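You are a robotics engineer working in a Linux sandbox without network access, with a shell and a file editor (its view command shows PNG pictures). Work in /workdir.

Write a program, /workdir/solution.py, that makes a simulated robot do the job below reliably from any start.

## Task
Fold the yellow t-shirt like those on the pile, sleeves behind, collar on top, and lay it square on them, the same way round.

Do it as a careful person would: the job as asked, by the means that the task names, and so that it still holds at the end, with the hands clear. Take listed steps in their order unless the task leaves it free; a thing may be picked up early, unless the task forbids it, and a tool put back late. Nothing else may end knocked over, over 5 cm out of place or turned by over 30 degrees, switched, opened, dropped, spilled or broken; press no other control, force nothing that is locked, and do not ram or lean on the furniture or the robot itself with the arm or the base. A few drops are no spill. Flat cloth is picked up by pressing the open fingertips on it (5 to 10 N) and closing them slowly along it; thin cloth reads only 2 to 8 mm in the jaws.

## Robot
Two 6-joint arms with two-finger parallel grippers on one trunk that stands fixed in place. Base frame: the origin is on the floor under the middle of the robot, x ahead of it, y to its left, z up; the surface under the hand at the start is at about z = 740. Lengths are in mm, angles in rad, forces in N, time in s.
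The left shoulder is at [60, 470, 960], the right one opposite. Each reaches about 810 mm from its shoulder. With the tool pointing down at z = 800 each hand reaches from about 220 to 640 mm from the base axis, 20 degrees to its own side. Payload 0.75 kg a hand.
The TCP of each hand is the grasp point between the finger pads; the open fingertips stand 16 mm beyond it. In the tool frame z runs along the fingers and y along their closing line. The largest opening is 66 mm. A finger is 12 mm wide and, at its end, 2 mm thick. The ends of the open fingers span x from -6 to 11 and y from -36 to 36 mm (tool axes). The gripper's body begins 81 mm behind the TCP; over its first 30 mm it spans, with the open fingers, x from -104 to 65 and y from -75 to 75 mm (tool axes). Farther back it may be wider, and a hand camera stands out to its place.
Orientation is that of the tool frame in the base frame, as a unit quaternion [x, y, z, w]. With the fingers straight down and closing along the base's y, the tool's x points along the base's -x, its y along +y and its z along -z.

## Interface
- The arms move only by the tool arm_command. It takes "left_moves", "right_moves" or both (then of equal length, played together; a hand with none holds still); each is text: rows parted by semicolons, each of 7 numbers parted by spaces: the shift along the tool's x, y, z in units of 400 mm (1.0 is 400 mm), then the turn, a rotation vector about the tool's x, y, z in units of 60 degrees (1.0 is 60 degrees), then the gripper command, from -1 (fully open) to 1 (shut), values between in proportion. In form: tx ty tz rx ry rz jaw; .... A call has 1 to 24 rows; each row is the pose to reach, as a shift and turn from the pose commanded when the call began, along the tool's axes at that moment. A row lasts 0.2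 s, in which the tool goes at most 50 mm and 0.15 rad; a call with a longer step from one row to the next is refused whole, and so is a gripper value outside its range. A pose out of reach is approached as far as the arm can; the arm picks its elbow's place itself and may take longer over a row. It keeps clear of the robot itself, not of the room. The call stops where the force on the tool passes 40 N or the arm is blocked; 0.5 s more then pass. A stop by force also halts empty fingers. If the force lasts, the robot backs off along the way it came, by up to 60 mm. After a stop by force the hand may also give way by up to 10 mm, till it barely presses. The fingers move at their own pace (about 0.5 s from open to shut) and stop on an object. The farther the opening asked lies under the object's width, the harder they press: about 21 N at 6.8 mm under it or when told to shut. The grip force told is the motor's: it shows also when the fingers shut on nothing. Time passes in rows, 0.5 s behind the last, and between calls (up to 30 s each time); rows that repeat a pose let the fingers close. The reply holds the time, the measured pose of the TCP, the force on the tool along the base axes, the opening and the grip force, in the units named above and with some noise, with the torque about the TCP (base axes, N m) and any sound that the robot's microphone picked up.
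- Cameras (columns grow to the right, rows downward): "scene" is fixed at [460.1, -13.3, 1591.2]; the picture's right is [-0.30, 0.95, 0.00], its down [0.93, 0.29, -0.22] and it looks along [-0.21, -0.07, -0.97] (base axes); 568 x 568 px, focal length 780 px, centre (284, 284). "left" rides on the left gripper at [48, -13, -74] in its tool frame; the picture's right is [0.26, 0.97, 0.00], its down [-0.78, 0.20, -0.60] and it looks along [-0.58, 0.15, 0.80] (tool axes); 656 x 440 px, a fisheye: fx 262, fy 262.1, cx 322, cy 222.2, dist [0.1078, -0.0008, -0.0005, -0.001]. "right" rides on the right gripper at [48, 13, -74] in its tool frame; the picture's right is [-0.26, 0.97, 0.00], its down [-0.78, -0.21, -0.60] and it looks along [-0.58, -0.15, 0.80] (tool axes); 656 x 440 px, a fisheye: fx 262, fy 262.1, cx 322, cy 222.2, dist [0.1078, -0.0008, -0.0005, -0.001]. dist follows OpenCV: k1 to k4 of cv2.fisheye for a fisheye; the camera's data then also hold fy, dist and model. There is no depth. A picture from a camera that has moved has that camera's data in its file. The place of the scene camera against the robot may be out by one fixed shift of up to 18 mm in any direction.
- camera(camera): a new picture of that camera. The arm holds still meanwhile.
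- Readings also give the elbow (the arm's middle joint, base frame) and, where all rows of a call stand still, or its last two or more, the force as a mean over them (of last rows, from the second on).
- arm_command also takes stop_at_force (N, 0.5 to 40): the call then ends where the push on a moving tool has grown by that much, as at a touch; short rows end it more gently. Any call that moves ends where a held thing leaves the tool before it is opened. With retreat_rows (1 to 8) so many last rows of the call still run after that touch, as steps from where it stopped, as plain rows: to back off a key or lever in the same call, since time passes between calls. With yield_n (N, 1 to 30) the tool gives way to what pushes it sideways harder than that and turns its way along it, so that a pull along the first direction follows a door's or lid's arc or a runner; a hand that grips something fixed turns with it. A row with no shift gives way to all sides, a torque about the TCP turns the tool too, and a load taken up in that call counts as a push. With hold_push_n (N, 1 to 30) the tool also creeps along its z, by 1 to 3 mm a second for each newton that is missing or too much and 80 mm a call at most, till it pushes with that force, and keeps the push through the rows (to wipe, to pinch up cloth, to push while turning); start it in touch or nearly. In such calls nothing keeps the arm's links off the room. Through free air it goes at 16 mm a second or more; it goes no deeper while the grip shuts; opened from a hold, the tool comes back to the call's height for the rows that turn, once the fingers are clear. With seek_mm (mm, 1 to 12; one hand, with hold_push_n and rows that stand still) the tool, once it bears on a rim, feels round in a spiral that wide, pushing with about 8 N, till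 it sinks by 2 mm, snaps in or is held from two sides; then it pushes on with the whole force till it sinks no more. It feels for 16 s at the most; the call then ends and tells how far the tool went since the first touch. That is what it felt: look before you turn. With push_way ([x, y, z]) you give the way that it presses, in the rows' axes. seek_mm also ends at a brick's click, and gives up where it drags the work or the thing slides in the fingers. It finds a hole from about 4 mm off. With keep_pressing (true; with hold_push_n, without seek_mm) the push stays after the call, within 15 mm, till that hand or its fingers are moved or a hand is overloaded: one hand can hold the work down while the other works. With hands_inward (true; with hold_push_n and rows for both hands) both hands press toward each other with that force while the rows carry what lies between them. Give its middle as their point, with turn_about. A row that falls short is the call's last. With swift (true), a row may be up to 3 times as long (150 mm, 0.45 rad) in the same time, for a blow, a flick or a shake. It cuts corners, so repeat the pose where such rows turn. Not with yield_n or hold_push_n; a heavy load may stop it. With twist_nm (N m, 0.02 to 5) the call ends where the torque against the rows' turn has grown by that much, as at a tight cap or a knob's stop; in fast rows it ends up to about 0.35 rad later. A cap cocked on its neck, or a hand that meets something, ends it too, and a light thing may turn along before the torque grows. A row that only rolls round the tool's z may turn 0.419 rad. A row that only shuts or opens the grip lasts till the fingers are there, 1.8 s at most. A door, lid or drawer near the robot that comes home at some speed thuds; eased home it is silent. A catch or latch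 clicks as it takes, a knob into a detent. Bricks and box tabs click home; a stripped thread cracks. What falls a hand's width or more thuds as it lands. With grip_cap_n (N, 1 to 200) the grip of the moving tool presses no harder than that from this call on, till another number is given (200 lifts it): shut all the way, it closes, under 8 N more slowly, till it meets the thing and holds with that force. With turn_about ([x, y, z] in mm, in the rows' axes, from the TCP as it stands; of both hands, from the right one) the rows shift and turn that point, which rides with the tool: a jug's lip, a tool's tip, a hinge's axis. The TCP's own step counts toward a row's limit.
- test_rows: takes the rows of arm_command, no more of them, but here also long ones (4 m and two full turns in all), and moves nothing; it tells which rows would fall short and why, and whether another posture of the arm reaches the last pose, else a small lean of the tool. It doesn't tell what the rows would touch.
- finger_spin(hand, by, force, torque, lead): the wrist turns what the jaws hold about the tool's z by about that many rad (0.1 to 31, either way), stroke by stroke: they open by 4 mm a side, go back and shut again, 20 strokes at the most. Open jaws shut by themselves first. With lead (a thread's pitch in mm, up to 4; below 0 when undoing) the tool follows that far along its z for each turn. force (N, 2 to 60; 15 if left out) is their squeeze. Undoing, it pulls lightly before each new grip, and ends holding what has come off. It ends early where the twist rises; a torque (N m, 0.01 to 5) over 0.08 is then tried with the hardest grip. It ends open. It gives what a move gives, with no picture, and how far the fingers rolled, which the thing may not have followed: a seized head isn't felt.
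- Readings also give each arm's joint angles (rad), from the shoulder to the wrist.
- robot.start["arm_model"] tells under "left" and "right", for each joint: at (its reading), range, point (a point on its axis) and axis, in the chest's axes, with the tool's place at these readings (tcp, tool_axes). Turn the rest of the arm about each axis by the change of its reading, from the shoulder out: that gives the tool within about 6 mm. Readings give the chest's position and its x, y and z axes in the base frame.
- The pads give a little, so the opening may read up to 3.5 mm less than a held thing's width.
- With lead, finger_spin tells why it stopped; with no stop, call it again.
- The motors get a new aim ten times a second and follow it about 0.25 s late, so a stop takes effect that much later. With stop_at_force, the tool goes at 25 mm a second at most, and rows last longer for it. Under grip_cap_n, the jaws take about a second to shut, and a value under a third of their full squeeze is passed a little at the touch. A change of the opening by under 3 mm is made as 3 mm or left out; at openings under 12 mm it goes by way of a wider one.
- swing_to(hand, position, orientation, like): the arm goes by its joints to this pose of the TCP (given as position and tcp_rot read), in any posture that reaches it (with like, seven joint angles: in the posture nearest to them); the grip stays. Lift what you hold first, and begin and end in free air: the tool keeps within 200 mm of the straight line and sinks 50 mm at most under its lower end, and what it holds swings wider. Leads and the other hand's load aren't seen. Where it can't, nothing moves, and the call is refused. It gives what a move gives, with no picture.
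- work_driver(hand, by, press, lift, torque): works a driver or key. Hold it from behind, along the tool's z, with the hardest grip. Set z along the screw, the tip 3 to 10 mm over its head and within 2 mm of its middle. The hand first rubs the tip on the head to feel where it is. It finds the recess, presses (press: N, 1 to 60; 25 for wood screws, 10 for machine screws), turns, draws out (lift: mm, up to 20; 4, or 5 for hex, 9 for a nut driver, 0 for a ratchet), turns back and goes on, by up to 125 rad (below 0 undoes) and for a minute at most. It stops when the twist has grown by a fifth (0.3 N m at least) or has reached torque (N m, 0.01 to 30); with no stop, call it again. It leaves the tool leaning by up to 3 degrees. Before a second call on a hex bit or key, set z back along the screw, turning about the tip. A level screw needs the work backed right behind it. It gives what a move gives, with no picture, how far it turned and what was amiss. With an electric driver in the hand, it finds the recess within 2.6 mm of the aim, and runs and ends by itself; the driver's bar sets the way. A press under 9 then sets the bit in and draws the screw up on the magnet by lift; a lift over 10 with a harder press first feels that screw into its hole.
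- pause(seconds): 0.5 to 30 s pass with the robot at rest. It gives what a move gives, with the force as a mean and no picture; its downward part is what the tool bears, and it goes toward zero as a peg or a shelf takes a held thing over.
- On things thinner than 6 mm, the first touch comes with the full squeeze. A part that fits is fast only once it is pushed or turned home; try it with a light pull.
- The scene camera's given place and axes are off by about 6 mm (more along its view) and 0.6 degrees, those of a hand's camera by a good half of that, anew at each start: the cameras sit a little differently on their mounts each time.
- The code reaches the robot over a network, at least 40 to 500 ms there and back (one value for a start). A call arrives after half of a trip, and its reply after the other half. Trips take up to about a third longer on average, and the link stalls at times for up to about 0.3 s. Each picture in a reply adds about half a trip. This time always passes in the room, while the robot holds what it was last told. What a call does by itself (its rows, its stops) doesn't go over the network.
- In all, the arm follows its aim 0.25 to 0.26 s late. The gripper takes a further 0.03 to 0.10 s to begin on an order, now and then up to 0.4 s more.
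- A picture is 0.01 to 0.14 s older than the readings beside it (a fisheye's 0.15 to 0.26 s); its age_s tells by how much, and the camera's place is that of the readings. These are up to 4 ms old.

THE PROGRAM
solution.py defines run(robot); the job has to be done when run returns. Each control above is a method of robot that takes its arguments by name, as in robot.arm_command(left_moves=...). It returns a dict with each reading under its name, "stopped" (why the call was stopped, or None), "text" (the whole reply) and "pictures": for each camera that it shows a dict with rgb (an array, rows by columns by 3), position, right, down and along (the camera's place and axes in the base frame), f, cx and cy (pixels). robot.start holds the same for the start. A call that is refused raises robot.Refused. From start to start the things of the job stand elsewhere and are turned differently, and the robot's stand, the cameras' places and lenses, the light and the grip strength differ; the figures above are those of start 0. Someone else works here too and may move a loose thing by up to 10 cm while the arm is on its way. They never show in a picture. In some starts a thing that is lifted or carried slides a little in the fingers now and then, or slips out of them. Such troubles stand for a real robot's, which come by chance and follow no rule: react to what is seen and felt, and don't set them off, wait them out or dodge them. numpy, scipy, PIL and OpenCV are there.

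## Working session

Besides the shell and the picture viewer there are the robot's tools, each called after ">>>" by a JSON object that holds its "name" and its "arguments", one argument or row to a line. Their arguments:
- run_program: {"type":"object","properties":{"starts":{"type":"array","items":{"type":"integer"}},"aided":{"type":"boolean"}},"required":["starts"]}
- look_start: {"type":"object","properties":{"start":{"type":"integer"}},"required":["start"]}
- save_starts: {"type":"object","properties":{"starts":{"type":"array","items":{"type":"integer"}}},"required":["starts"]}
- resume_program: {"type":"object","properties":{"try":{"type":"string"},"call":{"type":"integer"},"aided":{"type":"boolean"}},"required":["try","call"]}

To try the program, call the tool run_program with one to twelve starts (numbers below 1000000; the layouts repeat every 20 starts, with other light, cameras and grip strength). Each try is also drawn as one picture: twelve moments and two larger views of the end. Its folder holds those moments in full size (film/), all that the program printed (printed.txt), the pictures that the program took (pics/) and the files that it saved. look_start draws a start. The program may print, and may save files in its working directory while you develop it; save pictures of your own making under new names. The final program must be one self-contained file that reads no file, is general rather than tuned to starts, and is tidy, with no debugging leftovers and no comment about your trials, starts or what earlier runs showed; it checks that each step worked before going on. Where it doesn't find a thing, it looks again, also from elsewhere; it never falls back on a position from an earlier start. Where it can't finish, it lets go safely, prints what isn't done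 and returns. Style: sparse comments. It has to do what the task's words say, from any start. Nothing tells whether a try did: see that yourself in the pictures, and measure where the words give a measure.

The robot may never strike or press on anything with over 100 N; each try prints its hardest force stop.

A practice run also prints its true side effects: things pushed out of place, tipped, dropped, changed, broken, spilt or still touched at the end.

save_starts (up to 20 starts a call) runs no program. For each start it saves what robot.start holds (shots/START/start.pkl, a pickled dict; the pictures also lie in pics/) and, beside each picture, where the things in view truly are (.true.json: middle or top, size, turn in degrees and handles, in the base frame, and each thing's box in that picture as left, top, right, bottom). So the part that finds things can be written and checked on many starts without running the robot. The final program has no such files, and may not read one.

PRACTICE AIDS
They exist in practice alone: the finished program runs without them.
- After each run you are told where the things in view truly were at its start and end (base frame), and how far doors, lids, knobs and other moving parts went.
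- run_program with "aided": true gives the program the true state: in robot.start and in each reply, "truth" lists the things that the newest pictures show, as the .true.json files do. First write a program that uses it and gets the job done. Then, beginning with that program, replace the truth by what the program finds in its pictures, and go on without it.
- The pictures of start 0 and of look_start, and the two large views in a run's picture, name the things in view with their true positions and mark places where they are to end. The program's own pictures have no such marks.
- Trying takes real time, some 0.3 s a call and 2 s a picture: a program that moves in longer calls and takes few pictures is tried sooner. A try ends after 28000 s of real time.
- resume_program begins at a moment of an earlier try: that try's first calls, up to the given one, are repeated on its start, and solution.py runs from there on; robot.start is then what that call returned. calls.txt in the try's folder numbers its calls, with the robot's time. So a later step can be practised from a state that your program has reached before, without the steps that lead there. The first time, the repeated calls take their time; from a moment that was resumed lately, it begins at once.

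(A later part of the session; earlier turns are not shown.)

```bash
cd /workdir && cat src/a_base.py src/b_cam.py src/c_arms.py
```

```text
"""Open a crumpled t-shirt, fold it and lay it on the pile."""
import cv2
import numpy as np
from scipy import ndimage, optimize
from scipy.spatial.transform import Rotation as Rot

HANDS = ('left', 'right')
SIDE = {'left': 1.0, 'right': -1.0}
OTHER = {'left': 'right', 'right': 'left'}
OPEN, SHUT = -1.0, 1.0
TABLE = 740.0
TIP = 16.0
UP = np.array([0.0, 0.0, 1.0])


def vec(*a):
    return np.array(a, float)


def norm(v):
    return np.linalg.norm(v, axis=-1)


def unit(v):
    return np.asarray(v, float) / (norm(v) + 1e-12)


def polar(degrees):
    return np.stack([np.cos(np.radians(degrees)), np.sin(np.radians(degrees))], -1)


def frame(degrees):
    return np.array([polar(degrees), polar(degrees + 90)])


def bearing(v):
    return np.degrees(np.arctan2(v[1], v[0]))


def wrap(degrees, period=360.0):
    return (degrees + period / 2) % period - period / 2


def at(xy, z):
    return vec(xy[0], xy[1], z)


def over(value, limit):
    return np.maximum(value - limit, 0.0)


class Pose:
    """A place on the table and a bearing, or an array of them."""

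    def __init__(self, middle, angle):
        self.middle, self.angle = middle, angle

    def place(self, ahead, aside):
        return self.middle + np.asarray(ahead)[..., None] * polar(self.angle) + np.asarray(aside)[..., None] * polar(self.angle + 90)

    def own(self, pts):
        return (pts - self.middle) @ frame(self.angle).T


# ---------------------------------------------------------------- the arms' geometry

def aim(yaw=0.0, tilt=0.0, spin=0.0):
    """Fingers down, leaned by tilt toward the bearing yaw, then spun about themselves (degrees)."""
    return Rot.from_euler('ZYZ', [yaw, 180.0 - tilt, -spin], degrees=True)


def shoulder(h):
    return vec(60.0, 470.0 * SIDE[h], 960.0)


def heading(h, p):
    return bearing(np.asarray(p)[:2] - shoulder(h)[:2])


def arm_angles(w):
    """Angles of upper arm and forearm from the vertical, for a wrist at w from the shoulder."""
    d = norm(w)
    upper = np.arctan2(norm(w[..., :2]), w[..., 2]) - np.arccos(np.clip((d * d + 3575.0) / (611.8 * d), -1, 1))
    return upper, upper + np.arccos(np.clip((d * d - 183575.0) / 183540.0, -1, 1))


def reaches(h, p, z, dare=0.0):
    """Whether the arm gets its TCP to p with the fingers along z (one direction or many), its wrist bent down."""
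    w = p - 200.0 * z - shoulder(h)
    upper, fore = arm_angles(w)
    out = (w[..., :2] * z[..., :2]).sum(-1) / norm(w[..., :2])
    along, below = out * np.sin(fore) + z[..., 2] * np.cos(fore), out * np.cos(fore) - z[..., 2] * np.sin(fore)
    return (norm(w) > 130.0) & (norm(w) < 590.0 + 5 * dare) & (upper < 1.38 + 0.03 * dare) & (along > -0.5) & (below > 0.24 - 0.06 * dare)


def leaned(h, p, r, dare=0.0):
    """The reachable pose nearest (p, r): the fingers lean as little as will do, then the hand draws in."""
    out = at(polar(heading(h, p)), 0.0)
    turns = Rot.from_rotvec(np.radians(sorted(np.arange(-50.0, 130.0, 0.5), key=abs))[:, None] * np.cross(out, UP))
    fingers = turns.apply(r.as_matrix()[:, 2])
    for back in np.arange(0.0, 400.0, 2.0):
        ok = reaches(h, p - back * out, fingers, dare)
        if ok.any():
            return p - back * out, turns[int(np.argmax(ok))] * r
    return p, r


def jacobian(h, p, r):
    """Shift of the TCP and turn of the tool (6 x 6) for a radian of each joint."""
    z, s = r.as_matrix()[:, 2], shoulder(h)
    wrist = p - 200.0 * z
    upper, fore = arm_angles(wrist - s)
    out = at(polar(heading(h, wrist)), 0.0)
    elbow = s + 305.9 * (np.sin(upper) * out + np.cos(upper) * UP)
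    side, forearm = np.cross(UP, out), np.sin(fore) * out + np.cos(fore) * UP
    axes = np.array([UP, side, side, forearm, unit(np.cross(forearm, z)), z])
    return np.hstack([np.cross(axes, p - np.array([s, s, elbow, wrist, wrist, wrist])), axes]).T


# ---------------------------------------------------------------- cameras

class View:
    """A hand camera's picture with its pose; pixels to rays and back."""

    def __init__(self, pic, hand, tool):
        self.rgb, self.hand = np.ascontiguousarray(pic['rgb']), hand
        self.read_at = np.array(pic['position'], float)
        self.read_axes = Rot.from_matrix(np.array([pic['right'], pic['down'], pic['along']], float).T).as_matrix()
        self.at, self.axes = self.read_at, self.read_axes
        self.f, self.c, self.dist = vec(pic['f'], pic['fy']), vec(pic['cx'], pic['cy']), pic['dist']
        self.tcp, self.jacobian = tool[0], jacobian(hand, *tool)
        self.cloth = yellow(self.rgb)
        self.clear = clear_of_fingers(self)
        red = cv2.GaussianBlur(self.rgb[..., 0], (0, 0), 1.0)
        dark = ndimage.binary_opening((red < 0.3 * np.percentile(red[self.clear], 85)) & ~self.cloth, iterations=2)
        self.shown = np.uint8(self.clear & ~ndimage.binary_dilation(dark, iterations=3))

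    def correct(self, error):
        """error: six joint offsets, then the camera's turn and shift on its mount."""
        shift, turn = np.split(self.jacobian @ error[:6], 2)
        self.at = self.read_at + shift + np.cross(turn, self.read_at - self.tcp) + self.read_axes @ error[9:]
        self.axes = cv2.Rodrigues(turn + self.read_axes @ error[6:9])[0] @ self.read_axes
        return self

    def _bend(self, t):
        return t * np.polyval([*self.dist[::-1], 1.0], t * t)

    def pixel(self, pts):
        v = (np.asarray(pts, float) - self.at) @ self.axes
        r = norm(v[..., :2])[..., None] + 1e-9
        return v[..., :2] / r * self._bend(np.minimum(np.arctan2(r, v[..., 2:]), 1.6)) * self.f + self.c

    def own_ray(self, px):
        u = (np.asarray(px, float) - self.c) / self.f
        r, grid = norm(u)[..., None] + 1e-9, np.linspace(0, 1.6, 400)
        t = np.interp(r, self._bend(grid), grid)
        return np.concatenate([u / r * np.sin(t), np.cos(t)], -1)

    def on_level(self, px, z):
        d = self.own_ray(px) @ self.axes.T
        return (self.at + d * (z - self.at[2]) / np.minimum(d[..., 2:], -1e-3))[..., :2]


def yellow(rgb):
    """Cloth pixels: far less blue than red and green."""
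    c = cv2.GaussianBlur(rgb, (0, 0), 0.7).astype(np.float32)
    return (c[..., 2] < 0.62 * c[..., 1] - 3) & (c[..., 0] > 0.97 * c[..., 1]) & (c[..., 0] > 30)


def clear_of_fingers(view):
    """The part of the picture that the shut fingers and the lens's rim leave free."""
    rows, cols = np.indices(view.rgb.shape[:2])
    across = (cols - view.c[0]) * SIDE[view.hand]
    highest = np.where(across < 0, 150 - 0.2 * across, 150 + 0.5 * across)
    lowest = np.where(across < 0, 185 - 0.4 * across, 175 + 0.75 * across)
    red = cv2.GaussianBlur(view.rgb[..., 0], (0, 0), 1.0)
    dark = (red < 0.33 * np.percentile(red[:150, 150:-150], 85)) & (rows > highest) & ~view.cloth
    hidden = np.maximum.accumulate(ndimage.binary_opening(dark, iterations=2) | (rows > lowest), 0)
    return ~ndimage.binary_dilation(hidden, iterations=5) & (np.hypot(cols - view.c[0], rows - view.c[1]) < 312)


def sample(img, px):
    return ndimage.map_coordinates(img, np.moveaxis(px[..., ::-1], -1, 0), order=1, mode='nearest')


def table_edges(view):
    """Pixels on the near, far, left and right edge of the table top, by side (0 to 3)."""
    free = view.clear & ~ndimage.binary_dilation(view.cloth, iterations=6)
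    lg = np.log(cv2.GaussianBlur(view.rgb.astype(np.float32), (0, 0), 1.1) + 10.0)
    spot = view.on_level(np.dstack(np.indices(free.shape)[::-1])[::4, ::4], TABLE)
    middle = free[::4, ::4] & (np.abs(spot[..., 0] - 500) < 250) & (np.abs(spot[..., 1]) < 400)
    if middle.sum() < 30:
        return {}
    grey = lg @ np.float32([0.75, 0.25, 0.0])
    gx, gy = cv2.Sobel(grey, -1, 1, 0) / 8, cv2.Sobel(grey, -1, 0, 1) / 8
    r, c = np.nonzero((cv2.Canny(np.int16(gx * 4000), np.int16(gy * 4000), 60, 100, L2gradient=True) > 0) & free)
    px, d = np.stack([c, r], 1).astype(float), np.stack([gx[r, c], gy[r, c]], 1)
    d /= norm(d)[:, None]
    a, b, e = (sample(np.exp(grey), px + (k + 0.7) * d) - sample(np.exp(grey), px + (k - 0.7) * d) for k in (-1, 0, 1))
    px += d * np.clip((a - e) / np.minimum(2 * (a - 2 * b + e), -1e-6), -1.5, 1.5)[:, None]
    tone = np.stack([sample(lg[..., k], px + 4 * d) for k in range(3)], 1) - np.median(lg[::4, ::4][middle], 0)
    keep = (tone.mean(1) > -0.7) & (np.abs(tone[:, 0] - tone[:, 1]) < 0.06) & (np.abs(tone[:, 0] - tone[:, 2]) < 0.13)
    px, d = px[keep], d[keep]
    p = view.on_level(px, TABLE)
    run = view.on_level(px + d[:, ::-1] * (1, -1), TABLE) - p
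    run /= norm(run)[:, None] + 1e-9
    inward = view.on_level(px + d, TABLE) - p
    inward -= run * (inward * run).sum(1, keepdims=True)
    found = {}
    for side, (lo, hi) in enumerate([(110, 330), (700, 1100), (280, 850), (-950, -400)]):
        axis, sign = side // 2, (1, -1, -1, 1)[side]
        ok = ((inward[:, axis] * sign > 0) & (np.abs(run[:, axis]) < 0.35) & (p[:, axis] > lo) & (p[:, axis] < hi)
              & (np.abs(p[:, 1 - axis] - (520, 0)[1 - axis]) < (450, 900)[1 - axis]))
        if ok.sum() < 35:
            continue
        rays = view.own_ray(px[ok]) @ view.axes.T
        i, j = np.random.default_rng(0).integers(len(rays), size=(2, 300))
        n = np.cross(rays[i], rays[j])
        n /= norm(n)[:, None] + 1e-9
        hits = (np.abs(n @ rays.T) < 0.004) & ((np.abs(n[:, 1 - axis]) < 0.15) & (i != j))[:, None]
        best = hits[np.argmax(hits.sum(1))]
        if best.sum() >= 35:
            found[side] = px[ok][best]
    return found


def calibrate(views):
    """Fit both arms' errors so that the table's edges are the same straight lines in all views.

    Returns the errors by hand and the places of the near, far, left and right edge.
    """
    lines = []
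    for v in views:
        for side, px in table_edges(v).items():
            px = px[np.argsort(px[:, np.argmax(px.std(0))])]
            rays = v.own_ray(px)
            n = np.linalg.svd(rays, full_matrices=False)[2][2]
            rays = rays[[len(px) // 8, -len(px) // 8]]
            lines.append((v, side, rays - np.outer(rays @ n, n), np.median(v.on_level(px, TABLE)[:, side // 2]), px))
    edges = [np.median([l[3] for l in lines if l[1] == side] or [usual]) for side, usual in enumerate((250, 800, 400, -500))]
    spread = np.tile(np.r_[np.radians([0.7, 0.7, 0.7, 2.0, 2.0, 2.5]), np.full(3, np.radians(0.25)), np.full(3, 2.5)], 2)

    def misses(x):
        error = dict(zip(HANDS, np.split(x[4:] * spread, 2)))
        for v in views:
            v.correct(error[v.hand])
        axes = [at(polar(x[0]), 0.0), at(polar(x[0] + 90), 0.0)]
        return np.array([rays @ v.axes.T @ unit(np.cross(axes[side // 2] * (edges[side] + 10 * x[side]) + TABLE * UP - v.at, axes[1 - side // 2]))
                         for v, side, rays, *_ in lines if side > 0]).ravel()

    def cost(x, scale):
        m = misses(x) / scale
        return np.r_[np.sign(m) * np.sqrt(np.log1p(m * m)) * 1.5, x[4:], x[0] / 3, x[1:4] / 20]

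    x = np.zeros(28)
    for scale in (0.03, 0.008, 0.003, 0.0018):
        x = optimize.least_squares(cost, x, args=(scale,), max_nfev=15).x
    miss = np.abs(misses(x))
    near = [np.median(v.on_level(px, TABLE)[:, 0]) for v, side, _, _, px in lines if side == 0]
    edges = vec(np.median(near or [edges[0]]), *(edges[1:] + 10 * x[1:4]))
    return dict(zip(HANDS, np.split(x[4:] * spread, 2))), edges, miss


# ---------------------------------------------------------------- moving

class Trouble(Exception):
    """A step did not work out."""


class Arms:
    """Moves both hands along true poses, allowing for the calibrated joint offsets."""

    def __init__(self, robot):
        self.robot, self.now = robot, robot.start
        self.error = {h: np.zeros(12) for h in HANDS}
        self.sent = {h: self.read(h) for h in HANDS}
        self.wish = dict(self.sent)
        self.jaw = {h: OPEN if self.width(h) > 30 else SHUT for h in HANDS}

    def read(self, h):
        return vec(*self.now[h + '_position']), Rot.from_quat(self.now[h + '_tcp_rot'])

    def true(self, h):
        p, r = self.read(h)
        shift, turn = np.split(jacobian(h, p, r) @ self.error[h][:6], 2)
        return p + shift, Rot.from_rotvec(turn) * r

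    def tip(self, h):
        p, r = self.true(h)
        return p + r.apply(TIP * UP)

    def width(self, h):
        return self.now[h + '_grip_width']

    def holds(self, h):
        return self.jaw[h] == SHUT and self.width(h) > 0.7

    def lag(self, h):
        return self.sent[h][0] - self.read(h)[0]

    def order(self, h, tip, r):
        """The pose to command so that the fingertips come to tip, or as near as they can."""
        lean = r
        for _ in range(2):
            p, lean = leaned(h, tip - lean.apply(TIP * UP), r)
        shift, turn = np.split(jacobian(h, p, lean) @ self.error[h][:6], 2)
        return leaned(h, p - shift, Rot.from_rotvec(-turn) * lean, 1.0)

    def plan(self, ways, step):
        """Rows for ways of equal length; a way's points are (fingertips' place, orientation, jaw), None for unchanged."""
        wish = {h: (self.wish[h][0], self.wish[h][1], self.jaw[h]) for h in ways}
        last = {h: (*self.sent[h], self.jaw[h]) for h in ways}
        rows = []
        for points in zip(*ways.values()):
            to = {h: tuple(old if new is None else new for new, old in zip((*point, None, None, None), wish[h]))
                  for h, point in zip(ways, points)}
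            for mid in between(wish, to, step, 0.13):
                mid = {h: (*self.order(h, p, r), jaw) for h, (p, r, jaw) in mid.items()}
                rows += between(last, mid, 49.0, 0.148)
                last = mid
            wish = to
        return rows, wish

    def play(self, rows, **options):
        """Send rows; False if a call was stopped or fell short."""
        for first in range(0, len(rows), 24):
            part, moves = rows[first:first + 24], {}
            for h in part[0]:
                p0, r0 = self.sent[h]
                numbers = [(*r0.inv().apply(p - p0) / 400, *(r0.inv() * r).as_rotvec() * 3 / np.pi, jaw) for p, r, jaw in (row[h] for row in part)]
                moves[h + '_moves'] = ';'.join(' '.join(f'{n:.5f}' for n in row) for row in numbers)
            self.now = self.robot.arm_command(**moves, **options)
            note_reply(self)  #dev
            if self.now['stopped'] or any('out of reach' in key and value for key, value in self.now.items()):
                for h in part[0]:
                    self.sent[h], self.wish[h] = self.read(h), (self.tip(h), self.true(h)[1])
                return False
            for h, (p, r, self.jaw[h]) in part[-1].items():
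                self.sent[h] = (p, r)
            note_sent(self)  #dev
        return True

    def go(self, ways, step=45.0, rest=0, **options):
        ways = {h: way if isinstance(way, list) else [way] for h, way in ways.items()}
        rows, wish = self.plan(ways, step)
        if not self.play(rows + rows[-1:] * rest, **options):
            return False
        self.wish.update({h: wish[h][:2] for h in ways})
        return True

    def must(self, ways, step=45.0, rest=0):
        """Like go; where an arm fell short it heads for the way's end once more."""
        if self.go(ways, step, rest):
            return
        ends = {h: [None] * 3 for h in ways}
        for h, way in ways.items():
            for point in way if isinstance(way, list) else [way]:
                ends[h] = [old if new is None else new for new, old in zip((*point, None, None, None), ends[h])]
        if self.now['stopped'] or not self.go({h: tuple(end) for h, end in ends.items()}, step, rest):
            raise Trouble(self.now['stopped'] or 'an arm did not get to its place')

    def view(self, h):
        pic = self.robot.camera(camera=h)['pictures'][h]
        return View(pic, h, self.read(h)).correct(self.error[h])


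def between(a, b, step, turn):
    """Even steps from the hands' poses a to their poses b."""
    turns = {h: (a[h][1].inv() * b[h][1]).as_rotvec() for h in a}
    n = max(1, int(np.ceil(max(max(norm(b[h][0] - a[h][0]) / step, norm(turns[h]) / turn) for h in a))))
    return [{h: (a[h][0] + (b[h][0] - a[h][0]) * s, a[h][1] * Rot.from_rotvec(turns[h] * s), b[h][2]) for h in a}
            for s in np.arange(1, n + 1) / n]


def jaw_for(opening):
    return 1.0 - opening / 33.0


def grip_pose(h, tip, facing=None, most=42.0):
    """An orientation for pinching at tip with both fingertips level, facing (square to the closing line) as near as can be."""
    ahead = heading(h, tip)
    off = 0.0 if facing is None else wrap(facing - ahead, 180.0)
    for share in (1.0, 0.8, 0.6, 0.4, 0.2, 0.0):
        for tilt in np.arange(0.0, most + 1, 3.0):
            r = aim(ahead + off * share, tilt)
            z = r.apply(UP)
            if all(reaches(h, tip - TIP * z + dz * UP, z) for dz in (-12.0, 40.0)):
                return r
    return None
```

```bash
cd /workdir && cat src/d_map.py src/e_shape.py
```

```text
# ---------------------------------------------------------------- the table from above

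CELL = 3.0
CORNER = vec(120.0, -780.0)
GRID = CORNER + CELL * np.dstack(np.indices((285, 520)))


def disc(radius):
    n = int(radius / CELL)
    return (norm(np.dstack(np.indices((2 * n + 1,) * 2)) - n) <= n + 0.3).astype(np.uint8)


def morph(mask, operation, radius):
    return cv2.morphologyEx(mask.astype(np.uint8), operation, disc(radius)) > 0


def blobs(mask, least=2000.0):
    labels, n = ndimage.label(mask)
    parts = sorted((labels == k for k in range(1, n + 1)), key=lambda m: -m.sum())
    return [m for m in parts if m.sum() * CELL ** 2 > least]


def from_above(views, z, hidden=None):
    """Where on the level z there is cloth in every view that shows the place, and where it bears print.

    hidden: the corners of a thing to leave out.
    """
    some, none, marked = np.zeros((3, *GRID.shape[:2]), bool)
    for v in views:
        shown = v.shown.copy()
        if hidden is not None:
            cv2.fillConvexPoly(shown, cv2.convexHull(np.int32(v.pixel(hidden))), 0)
        px = np.float32(v.pixel(np.dstack([GRID, np.full(GRID.shape[:2], z)])))
        plain, shown = (cv2.remap(np.float32(m), px, None, cv2.INTER_LINEAR) > 0.5 for m in (v.cloth, shown))
        cloth = ndimage.binary_fill_holes(morph(plain, cv2.MORPH_CLOSE, 9.0))
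        some |= shown & cloth
        none |= shown & ~cloth
        marked |= shown & cloth & ~plain
    mask = morph(ndimage.binary_fill_holes(some & ~none), cv2.MORPH_OPEN, 3.0)
    return mask, marked & morph(mask, cv2.MORPH_ERODE, 9.0)


def rectangle(mask):
    """Middle, bearing of the long side, length and width of the least rectangle round a mask."""
    middle, (a, b), angle = cv2.minAreaRect(np.float32(GRID[mask]))
    return vec(*middle), angle + 90.0 * (a < b), max(a, b), min(a, b)


def extent(mask, p, angle, half=9.0):
    """How far a mask reaches back and forth from p along a bearing."""
    pts = (GRID[mask] - p) @ frame(angle).T
    run = pts[np.abs(pts[:, 1]) < half, 0]
    return (run.min() - CELL / 2, run.max() + CELL / 2) if len(run) else (0.0, 0.0)


def inside(mask, tip, by):
    """A point a little way into the cloth from a tip of it."""
    pts = GRID[mask]
    return tip + by * unit(pts[norm(pts - tip) < 40].mean(0) - tip)


# ---------------------------------------------------------------- the shirt's shape

# Half of the outline in the shirt's own axes: across from the middle, up from the hem.
HALF = np.array([(0, 0), (171, 0), (171, 265), (204, 259), (265, 331), (201, 381), (154, 412), (70, 448), (54, 464), (25, 456), (0, 454)], float)
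MIDDLE = vec(0.0, 230.0)


def along(polygon, step):
    """Evenly spaced points round a closed polygon."""
    ring = np.vstack([polygon, polygon[:1]])
    run = np.r_[0.0, np.cumsum(norm(np.diff(ring, axis=0)))]
    return np.stack([np.interp(np.arange(0.0, run[-1], step), run, ring[:, k]) for k in (0, 1)], 1)


class Field:
    """Signed distance from a mask's rim, negative inside."""

    def __init__(self, mask, corner, cell):
        out, inside = ndimage.distance_transform_edt(~mask), ndimage.distance_transform_edt(mask)
        self.d = ndimage.gaussian_filter(np.where(mask, 0.5 - inside, out - 0.5) * cell, 0.7)
        self.corner, self.cell = corner, cell

    def __call__(self, pts):
        cells = (pts.reshape(-1, 2) - self.corner).T / self.cell
        return ndimage.map_coordinates(self.d, cells, order=1, mode='nearest').reshape(pts.shape[:-1])


POLYGON = np.vstack([HALF, HALF[-2:0:-1] * (-1, 1)])
OUTLINE = along(POLYGON, 12.0)
SHIRT = Field(cv2.fillPoly(np.zeros((700, 700), np.uint8), [np.int32((POLYGON[:, ::-1] + (470, 700)) * 4)], 1, shift=3) > 0, vec(-700, -470), 2.0)


def rim(mask, step=10.0):
    contour = max(cv2.findContours(mask.astype(np.uint8), cv2.RETR_EXTERNAL, cv2.CHAIN_APPROX_NONE)[0], key=len)
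    return along(CORNER + CELL * contour[:, 0, ::-1], step)


class Lie:
    """The shirt lying flat but for one straight fold.

    The fold runs at the angle slant in the shirt's own axes, offset from its middle. On the table it runs
    through origin at the bearing angle, with all the cloth to its left.
    """

    def __init__(self, slant, offset, angle, *origin):
        self.numbers = vec(slant, offset, angle, *origin)
        self.own, self.axes, self.offset, self.origin = frame(slant), frame(angle), offset, vec(*origin)

    def depth(self, own):
        """How far own points lie from the fold; negative on the flap."""
        return (own - MIDDLE) @ self.own[1] + self.offset

    def place(self, own):
        return self.origin + np.stack([(own - MIDDLE) @ self.own[0], np.abs(self.depth(own))], -1) @ self.axes

    def layers(self, pts):
        """Distances of table points from the main part, from the flap and from the fold."""
        u, w = np.moveaxis((pts - self.origin) @ self.axes.T, -1, 0)
        return *(SHIRT(MIDDLE + np.stack([u, side * w - self.offset], -1) @ self.own) for side in (1, -1)), w

    def distance(self, pts):
        main, flap, w = self.layers(pts)
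        return np.maximum(np.minimum(main, flap), -w)


def fit_lie(mask):
    """The lie that best explains a mask, and the share of the area that it leaves unexplained."""
    field, edge = Field(mask, CORNER, CELL), rim(mask)
    strip = np.dstack(np.meshgrid(np.arange(-340.0, 341, 12), np.arange(6.0, 580, 12))).reshape(-1, 2)
    if not LIES:
        for slant in np.arange(0.0, 360.0, 6.0):
            for offset in np.arange(0.0, 12 - ((POLYGON - MIDDLE) @ polar(slant + 90)).min(), 12.0):
                shift = strip[Lie(slant, offset, 0, 0, 0).distance(strip) < 0, 0].mean()
                LIES.append((slant, offset, shift, Lie(slant, offset, 0, -shift, 0).distance(strip) < 0))
    shapes = np.float32([lie[3] for lie in LIES])
    hull = cv2.approxPolyDP(cv2.convexHull(np.float32(edge)), 12.0, True)[:, 0].astype(float)
    sides, centre, guesses = np.roll(hull, -1, 0) - hull, GRID[mask].mean(0), []
    for k in np.argsort(-norm(sides))[:3]:
        axes = frame(bearing(sides[k]))
        origin = centre + (np.percentile((edge - centre) @ axes[1], 4)) * axes[1]
        wrong = np.abs(shapes - np.float32(field(origin + strip @ axes) < 0)).sum(1)
        guesses += [(wrong[i], vec(*LIES[i][:2], bearing(sides[k]), *(origin - LIES[i][2] * axes[0]))) for i in np.argsort(wrong)[:25]]
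    starts = []
    for _, x in sorted(guesses, key=lambda g: g[0]):
        if len(starts) < 8 and all(abs(wrap(x[0] - s[0])) > 13 or abs(wrap(x[2] - s[2])) > 13 or abs(x[1] - s[1]) > 40 for s in starts):
            starts.append(x)

    def misses(x):
        lie = Lie(*x)
        return np.r_[lie.distance(edge), np.maximum(field(lie.place(OUTLINE)), 0.0)]

    fits = [Lie(*optimize.least_squares(misses, x, loss='soft_l1', f_scale=5.0, x_scale=(1, 4, 1, 4, 4), max_nfev=25).x) for x in starts]
    wrong = [((lie.distance(GRID[::2, ::2]) < 0) != mask[::2, ::2]).sum() / mask[::2, ::2].sum() for lie in fits]
    return fits[int(np.argmin(wrong))], min(wrong)


def locate(lie, field, own, radius=190.0):
    """A point of the shirt on the table, from the outline near it: its place, the shirt's axes there and the misfit."""
    side = 1.0 if lie.depth(own) >= 0 else -1.0
    spot, pts = lie.place(own), lie.place(OUTLINE)
    near = (norm(OUTLINE - own) < radius) & (lie.depth(OUTLINE) * side > 10) & (lie.distance(pts) > -4)
    axes = lie.own.T * (1.0, side) @ lie.axes
    if near.sum() < 6:
        return spot, axes, 99.0
    arms, weight = pts[near] - spot, 1.2 - norm(OUTLINE[near] - own) / radius

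    def misses(x):
        return np.r_[field(spot + x[:2] + arms @ frame(x[2])) * weight, x * (0.08, 0.08, 0.3)]

    x = optimize.least_squares(misses, np.zeros(3), loss='soft_l1', f_scale=3.0, max_nfev=25).x
    return spot + x[:2], axes @ frame(x[2]), np.sqrt((misses(x)[:-3] ** 2).sum() / (weight ** 2).sum())


LIES = []
```

```bash
cd /workdir && cat src/f_hands.py
```

```text
# ---------------------------------------------------------------- handling cloth

SIGHTS = [((380, 330, 1215), 90, 20), ((300, 380, 1235), 70, 15), ((430, 300, 1135), 90, 15), ((450, 430, 1035), 90, 0), ((450, 430, 1035), 0, 0),
          ((350, 250, 920), 0, 0), ((550, 200, 920), 30, 20), ((450, 200, 985), 30, 10), ((300, 200, 1135), 30, 10), ((260, 300, 1235), 0, 10)]
CHEST = 255.0


def pinchable(h, xy):
    return xy[0] > CHEST and grip_pose(h, at(xy, TABLE)) is not None


def within_reach(h, tip):
    p = tip - TIP * at(polar(heading(h, tip)), 0.0)
    return tip[0] >= CHEST - 25 and norm(leaned(h, p, aim(heading(h, tip)))[0] - p) < 1.0


class Hands(Arms):
    def __init__(self, robot):
        super().__init__(robot)
        self.facing = {}

    def calibrate(self):
        views = []
        for (x, y, z), yaw, tilt in SIGHTS:
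            self.must({h: (vec(x, y * SIDE[h], z), aim(-yaw * SIDE[h], tilt), SHUT) for h in HANDS}, rest=1)
            views += [self.view(h) for h in HANDS]
        self.error, self.edges, miss = calibrate(views)
        log('edges', self.edges.round(), np.degrees(np.percentile(miss, [50, 90])).round(2), len(miss))  #dev

    def survey(self, right=-130.0, left=300.0):
        """Pictures of the table from the free hands, which stand at these y."""
        y, views = {'left': left, 'right': right}, []
        hands = [h for h in HANDS if h not in self.facing]
        for x, z, tilt in (({'left': 270, 'right': 250}, {'left': 1190, 'right': 1150}, -3), (dict.fromkeys(HANDS, 270), dict.fromkeys(HANDS, 1235), 22)):
            self.must({h: (vec(x[h], y[h], z[h]), aim(0, tilt), SHUT) for h in hands}, step=49, rest=1)
            views += [self.view(h) for h in hands]
        return views

    def rise(self, h):
        """Lift a hand that was left low down."""
        x, y, z = self.wish[h][0]
        if z < TABLE + 120:
            self.must({h: (vec(max(x, CHEST), y, TABLE + 150),)})

    def together(self, way, **options):
        self.must({h: [point[h] for point in way] for h in way[0]}, **options)

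    def pinch(self, spots, opening=34.0, level=TABLE):
        """spots: for each hand a place and the bearing that the pinched ridge should have (or None)."""
        ways, give = {}, {}
        jaw = {h: jaw_for(opening[h] if isinstance(opening, dict) else opening) for h in spots}
        mark(*[xy for xy, _ in spots.values()])  #dev
        for h, (xy, facing) in spots.items():
            r = facing if isinstance(facing, Rot) else grip_pose(h, at(xy, level), facing)
            if r is None:
                raise Trouble('a place on the cloth is out of reach')
            # The soft joints give more, and let the tips creep outward, the farther the arm reaches.
            give[h] = (norm(xy - shoulder(h)[:2]) / 500) ** 1.4
            tip = at(xy - 8 * polar(heading(h, xy)), level)
            ways[h] = [(tip + 130 * UP, r, jaw[h]), (tip + 20 * UP,), (tip - 13 * give[h] * UP,)]
        for h in HANDS:
            if h not in spots and h not in self.facing:
                ways[h] = [(vec(280, 440 * SIDE[h], 1190), aim(0, 10)), (), ()]
        self.must(ways, rest=1)
        say(self, 'down')  #dev
        self.facing.update({h: bearing(self.wish[h][1].apply((0, 1, 0))) - 90 for h in spots})
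        deeper = {h: np.clip((16 - self.now[h + '_contact_force'][2]) * give[h], 0.0, 12.0) for h in spots}
        self.must({h: [(self.wish[h][0] + (dz - deeper[h]) * UP, None, jaw[h] + (SHUT - jaw[h]) * share)
                       for dz, share in ((0, 0), (-1.5, 0), (-3, 0.35), (-1.5, 0.7), (0, 1), (1.5, 1), (3, 1))] for h in spots})
        say(self, 'pinched')  #dev
        self.check_hold()

    def check_hold(self):
        if not all(self.holds(h) for h in self.facing):
            raise Trouble('the fingers hold nothing')

    def release(self, hands, opening=24.0, **onward):
        """Open the fingers while they draw onward off the cloth, then lift them."""
        self.must({h: [(self.wish[h][0] + at(share * onward.get(h, vec(0, 0)), dz), None, jaw_for(opening)) for share, dz in ((0.15, 0), (0.6, 2), (1, 40), (1, 130))] for h in hands})
        for h in hands:
            self.facing.pop(h, None)

    def let_go(self):
        """Put down whatever is held, in the middle of the table."""
        holding = [h for h in self.facing if self.holds(h)]
        for h in set(self.facing) - set(holding):
            self.go({h: [(None, None, jaw_for(24)), (vec(300, 440 * SIDE[h], self.wish[h][0][2] + 100),)]})
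        if holding:
            shift = vec(440, 140, TABLE + 70) - np.mean([self.tip(h) for h in holding], 0)
            self.go({h: [(self.tip(h) + at(shift, 40),), (self.tip(h) + shift,)] for h in holding})
            self.go({h: [(None, None, jaw_for(45)), (), (self.wish[h][0] + 130 * UP,)] for h in holding})
        self.facing = {}

    def span(self):
        return norm(self.tip('left') - self.tip('right'))

    def trail(self):
        """Let the cloth hang from the left hand and draw it out to the left."""
        r = aim(-45, 10)
        self.facing['left'] = -45.0
        self.must({'left': [((self.wish['left'][0] + vec(420, -60, 1250)) / 2 + 60 * UP, r), (vec(420, -60, 1330),)]}, rest=2)
        self.must({'left': (vec(420, 440, 940),)})
        self.check_hold()

    def lay(self, end, angle, toward, depth, span=None, hem=None):
        """Hang the cloth between both hands and draw it flat toward the robot (-1) or away from it (1).

        The right hand ends at end, the left one at the bearing angle from it. Without span, the hands part till the cloth is taut.
        """
        turn = wrap(angle - bearing(self.tip('left') - self.tip('right')))
        r = {h: aim(np.clip(wrap(self.facing[h] + turn + 45 * SIDE[h]), -100, 100) - 45 * SIDE[h]) for h in HANDS}

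        def place(h, back, up, span):
            return at(end - back * toward * polar(angle - 90) + (h == 'left') * span * polar(angle), TABLE + up)

        def pair(back, up, span):
            return {h: (place(h, min(back, room[h], min(room.values()) + 60), up, span), r[h]) for h in HANDS}

        slack, top, full = min(self.span(), span or 520.0), depth + 35, depth + 50
        room = {h: next((back for back in np.arange(full, 200, -5.0) if within_reach(h, place(h, back, top, span or 560.0))), 200.0) for h in HANDS}
        hang = pair(full, top, slack)
        self.together([{h: (self.wish[h][0] + 70 * UP,) for h in HANDS},
                       {h: (at((self.wish[h][0] + hang[h][0]) / 2, TABLE + 0.85 * depth), r[h]) for h in HANDS}, hang])
        if span is None:
            span, pull = slack, 0.0
            while span < 560 and pull < 13:
                span += 30
                self.must(pair(full, top, span))
                pull = (self.lag('left') - self.lag('right'))[:2] @ polar(angle)
                log('   span', round(span), 'lag', round(pull), self.width('left'), self.width('right'))  #dev
            span -= 1.5 * max(pull, 0.0)
        low = min(top, room['right'] + 5)
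        way = [pair(full, top, span)] * 3 + [pair(full, low, span), pair(full - 110, low - 110, span), pair(40, 24, span), pair(12, 12, span), pair(0, 8, span - 18)]
        if hem:
            way[4][hem], way[5][hem] = pair(full - 50, low - 110, span - 6)[hem], pair(95, 24, span - 4)[hem]
        self.together(way)
        say(self, f'laid {span:.0f} room {list(room.values())}')  #dev
        self.check_hold()
        self.release(HANDS)

    def tuck(self, end, angle):
        """Swing the cloth on the robot's side of the hands in under the rest, then draw the new fold to end and angle."""
        start = {h: self.tip(h)[:2] for h in HANDS}
        along, span = bearing(start['left'] - start['right']), self.span()

        def rolled(back, up):
            return {h: (at(start[h] + back * polar(along - 90) + 10 * SIDE[h] * polar(along), TABLE + up),) for h in HANDS}

        def drawn(back, up, spread):
            ends = {'right': end - spread * polar(angle), 'left': end + (span + spread) * polar(angle)}
            return {h: (at(ends[h] + back * polar(angle - 90), TABLE + up), Rot.from_euler('z', angle - along, degrees=True) * self.wish[h][1]) for h in HANDS}

        self.together([rolled(*p) for p in ((5, 45), (35, 110), (95, 170), (150, 190), (155, 175), (30, 32), (-10, 16))]
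                      + [drawn(12, 12, 10), drawn(0, 10, 2)], step=35)
        say(self, 'tucked')  #dev
        self.check_hold()
        self.release(HANDS)
```

```bash
cd /workdir && cat src/g_pile.py
```

```text
# ---------------------------------------------------------------- the pile

PILE_HALF = vec(122.0, 107.0)
PILE_TOP = TABLE + 41
SQUARE = vec((1, 1), (1, -1), (-1, -1), (-1, 1))


class Pile(Pose):
    """Its middle and the bearing of its collar. Its sides are numbered by the quarter turns from that to their inward normal."""

    def corners(self, margin=0.0):
        return np.array([self.place(*corner) for corner in SQUARE * (PILE_HALF + margin)])

    def solid(self):
        return np.array([at(corner, z) for corner in self.corners(14.0) for z in (TABLE, PILE_TOP + 4)])

    def beside(self, side, offset, gap):
        return Pose(self.place(8.0, 0.0), self.angle + 90 * side).place(-PILE_HALF[side % 2] - gap, offset)

    def pushed(self, side, offset, slant, length):
        """Where a push on a side leaves the pile; it turns by how far the push passes its middle."""
        turn = -np.degrees((offset + PILE_HALF[side % 2] * slant) * length / 98.0 ** 2)
        chord = length * np.sinc(turn / 360)
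        return Pile(Pose(self.middle, self.angle + 90 * side + turn / 2).place(chord, chord * slant), self.angle + turn)


def find_pile(views):
    mask, printed = from_above(views, PILE_TOP - 10)
    for part in blobs(mask, 30000):
        middle, angle, length, width = rectangle(part)
        if 208 < length < 250 and 190 < width < 235 and part.sum() * CELL ** 2 > 0.88 * length * width and (part & printed).sum() > 300:
            # The print lies toward the end away from the collar.
            collar = bearing(middle - GRID[part & printed].mean(0))
            return fit_pile(mask, Pile(middle, collar + wrap(angle - collar, 90.0)))[0]
    return None


def fit_pile(mask, guess):
    """The pile near guess whose edges follow the mask's rim best, and the share of them that does."""
    field, edge = Field(mask, CORNER, CELL), along(SQUARE * (PILE_HALF - (9, 3)), 8.0)
    edge = edge[(np.abs(edge) < PILE_HALF - 30).any(1)]

    def misses(x):
        return field(x[:2] + edge @ frame(x[2]))

    fits = [optimize.least_squares(misses, vec(*guess.place(*shift), guess.angle + turn), loss='cauchy', f_scale=5.0, x_scale=(2, 2, 1))
            for shift in (vec(0, 0), *(30 * SQUARE)) for turn in (-15, 0, 15)]
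    best = min(fits, key=lambda fit: fit.cost)
    return Pile(best.x[:2], guess.angle + wrap(best.x[2] - guess.angle, 90.0)), (np.abs(best.fun) < 12).mean()


def push_cost(pile, push, edges, shirt):
    """What speaks against a push, in mm. shirt: gives the distance from the shirt."""
    side, offset, slant, length = push
    cost = 14 + 0.03 * length + 20 * slant ** 2 + 0.3 * over(np.abs(offset + 115 * slant), 50)
    for share in (0.0, 0.5, 1.0):
        lies = pile.pushed(side, offset, slant, share * length)
        tips = lies.beside(side, offset, 6 if share == 0.5 else 32)
        arm, (x, y) = tips - shoulder('right')[:2], lies.middle.T
        reach = 590 + 45 * over((arm * polar(lies.angle + 90 * side)).sum(-1) / norm(arm), 0)
        cost += 3 * (over(norm(arm), reach) + over(210, norm(arm)) + over(CHEST, tips[:, 0]) + over(45, shirt(tips)))
        if share:
            cost += 3 * (over(max(edges[0] + 125, 385), x) + over(x, 505) + over(edges[3] + 125, y))
            cost += sum(over(20, shirt(lies.place(*p))) for p in along(SQUARE * PILE_HALF, 76.34))
    return np.where(length > 0, cost, 0.0)


def plan_push(pile, wrong, edges, shirt, rng):
    """The first of up to three pushes after which the pile lies least wrong, by a random search."""
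    n = 12000
    low, high = vec(-55, -0.35, -200)[:, None], vec(55, 0.35, 380)[:, None]
    sides, numbers = rng.integers(4, size=(3, n)), rng.uniform(low, high, (3, 3, n))
    for spread in (0.2, 0.15, 0.1, 0.07, 0.04, 0.02, 0.01):
        lies, cost, lengths = pile, 0.0, np.maximum(numbers[:, 2], vec(15, 0, 0)[:, None])
        pushes = [(sides[k], *numbers[k, :2], lengths[k]) for k in range(3)]
        for push in pushes:
            cost = cost + push_cost(lies, push, edges, shirt)
            lies = lies.pushed(*push)
        cost += wrong(lies) + over(40, lengths[0]) * lengths[1:].any(0)
        best = np.argsort(cost)[:n // 30]
        sides, numbers = (np.tile(a[..., best], 30) for a in (sides, numbers))
        numbers[..., len(best):] += spread * (high - low) * rng.normal(size=(3, 3, n - len(best)))
        numbers = np.clip(numbers, low, high)
    log('   plan', [np.round([v[best[0]] for v in p], 2).tolist() for p in pushes if p[3][best[0]]], round(cost[best[0]]))  #dev
    return [values[best[0]] for values in pushes[0]]


def push_way(pile, side, offset, slant, length):
    """The way of the right hand's open fingertips for a push."""
    steps = [(0, 36, 150), (0, 32, 8), *((share, 6, 12) for share in np.linspace(0, 1, 7)), (1, 26, 16), (1, 34, 150)]
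    lies = [pile.pushed(side, offset, slant, share * length) for share, _, _ in steps]
    points = [(at(lie.beside(side, offset, gap), TABLE + up), lie.angle + 90 * side) for lie, (_, gap, up) in zip(lies, steps)]
    back = abs(wrap(points[5][1] - heading('right', points[5][0]))) > 90
    for lean in (14, 8, 2, -4):
        way = [(p, aim(angle + 180, -lean) if back else aim(angle, lean), OPEN) for p, angle in points]
        if all(reaches('right', p - r.apply(TIP * UP), r.apply(UP)) and p[0] - 230 * r.apply(UP)[0] > 212 for p, r, _ in way[1:-1]):
            break
    return way


class Table(Hands):
    """Keeps track of the pile, and slides it."""

    def __init__(self, robot):
        super().__init__(robot)
        self.pile = self.home = None
        self.loaded = False

    def find_pile(self):
        for y in (-300, -130, -480, 0):
            self.pile = self.home = find_pile(self.survey(y))
            if self.pile:
                log('pile', self.pile.middle.round(), round(self.pile.angle))  #dev
                return
        raise Trouble('the pile is not to be seen')

    def see_pile(self, expected):
        """Measure the pile from above it (with the shirt on it, the outline of both); returns the pictures."""
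        for y in (min(expected.middle[1] - 30, -130), expected.middle[1] + 100):
            views = self.survey(y)
            mask, _ = from_above(views, PILE_TOP + (10 if self.loaded else -10))
            pile, fit = fit_pile(mask, expected)
            record(self, 'pile', views, mask, PILE_TOP - 10 + 20 * self.loaded)  #dev
            mark(pile.corners())  #dev
            say(self, f'pile {pile.middle.round()} {pile.angle:.0f} fit {fit:.2f} expected {expected.middle.round()} {expected.angle:.0f}')  #dev
            say_pile(self)  #dev
            if fit > 0.5:
                self.pile = pile
                return views
        raise Trouble('the pile is not to be seen')

    def slide_pile(self, wrong, shirt=None):
        """Push the pile until wrong(pile), in mm, is small, keeping clear of the mask shirt."""
        gap = (lambda pts: 999.0) if shirt is None else Field(shirt, CORNER, CELL)
        for attempt in range(8):
            if wrong(self.pile) < 14 + attempt:
                return
            push = plan_push(self.pile, wrong, self.edges, gap, np.random.default_rng(attempt))
            way, expected = push_way(self.pile, *push), self.pile
            if self.go({'right': way[:2]}, step=49):
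                expected = self.pile.pushed(*push)
                self.go({'right': way[2:]}, step=28)
            self.rise('right')
            self.see_pile(expected)
        if wrong(self.pile) > 28:
            raise Trouble('the pile does not slide to its place')

    def return_pile(self):
        self.slide_pile(lambda pile: 0.7 * np.hypot(norm(pile.middle - self.home.middle), 1.2 * wrap(pile.angle - self.home.angle)))
```

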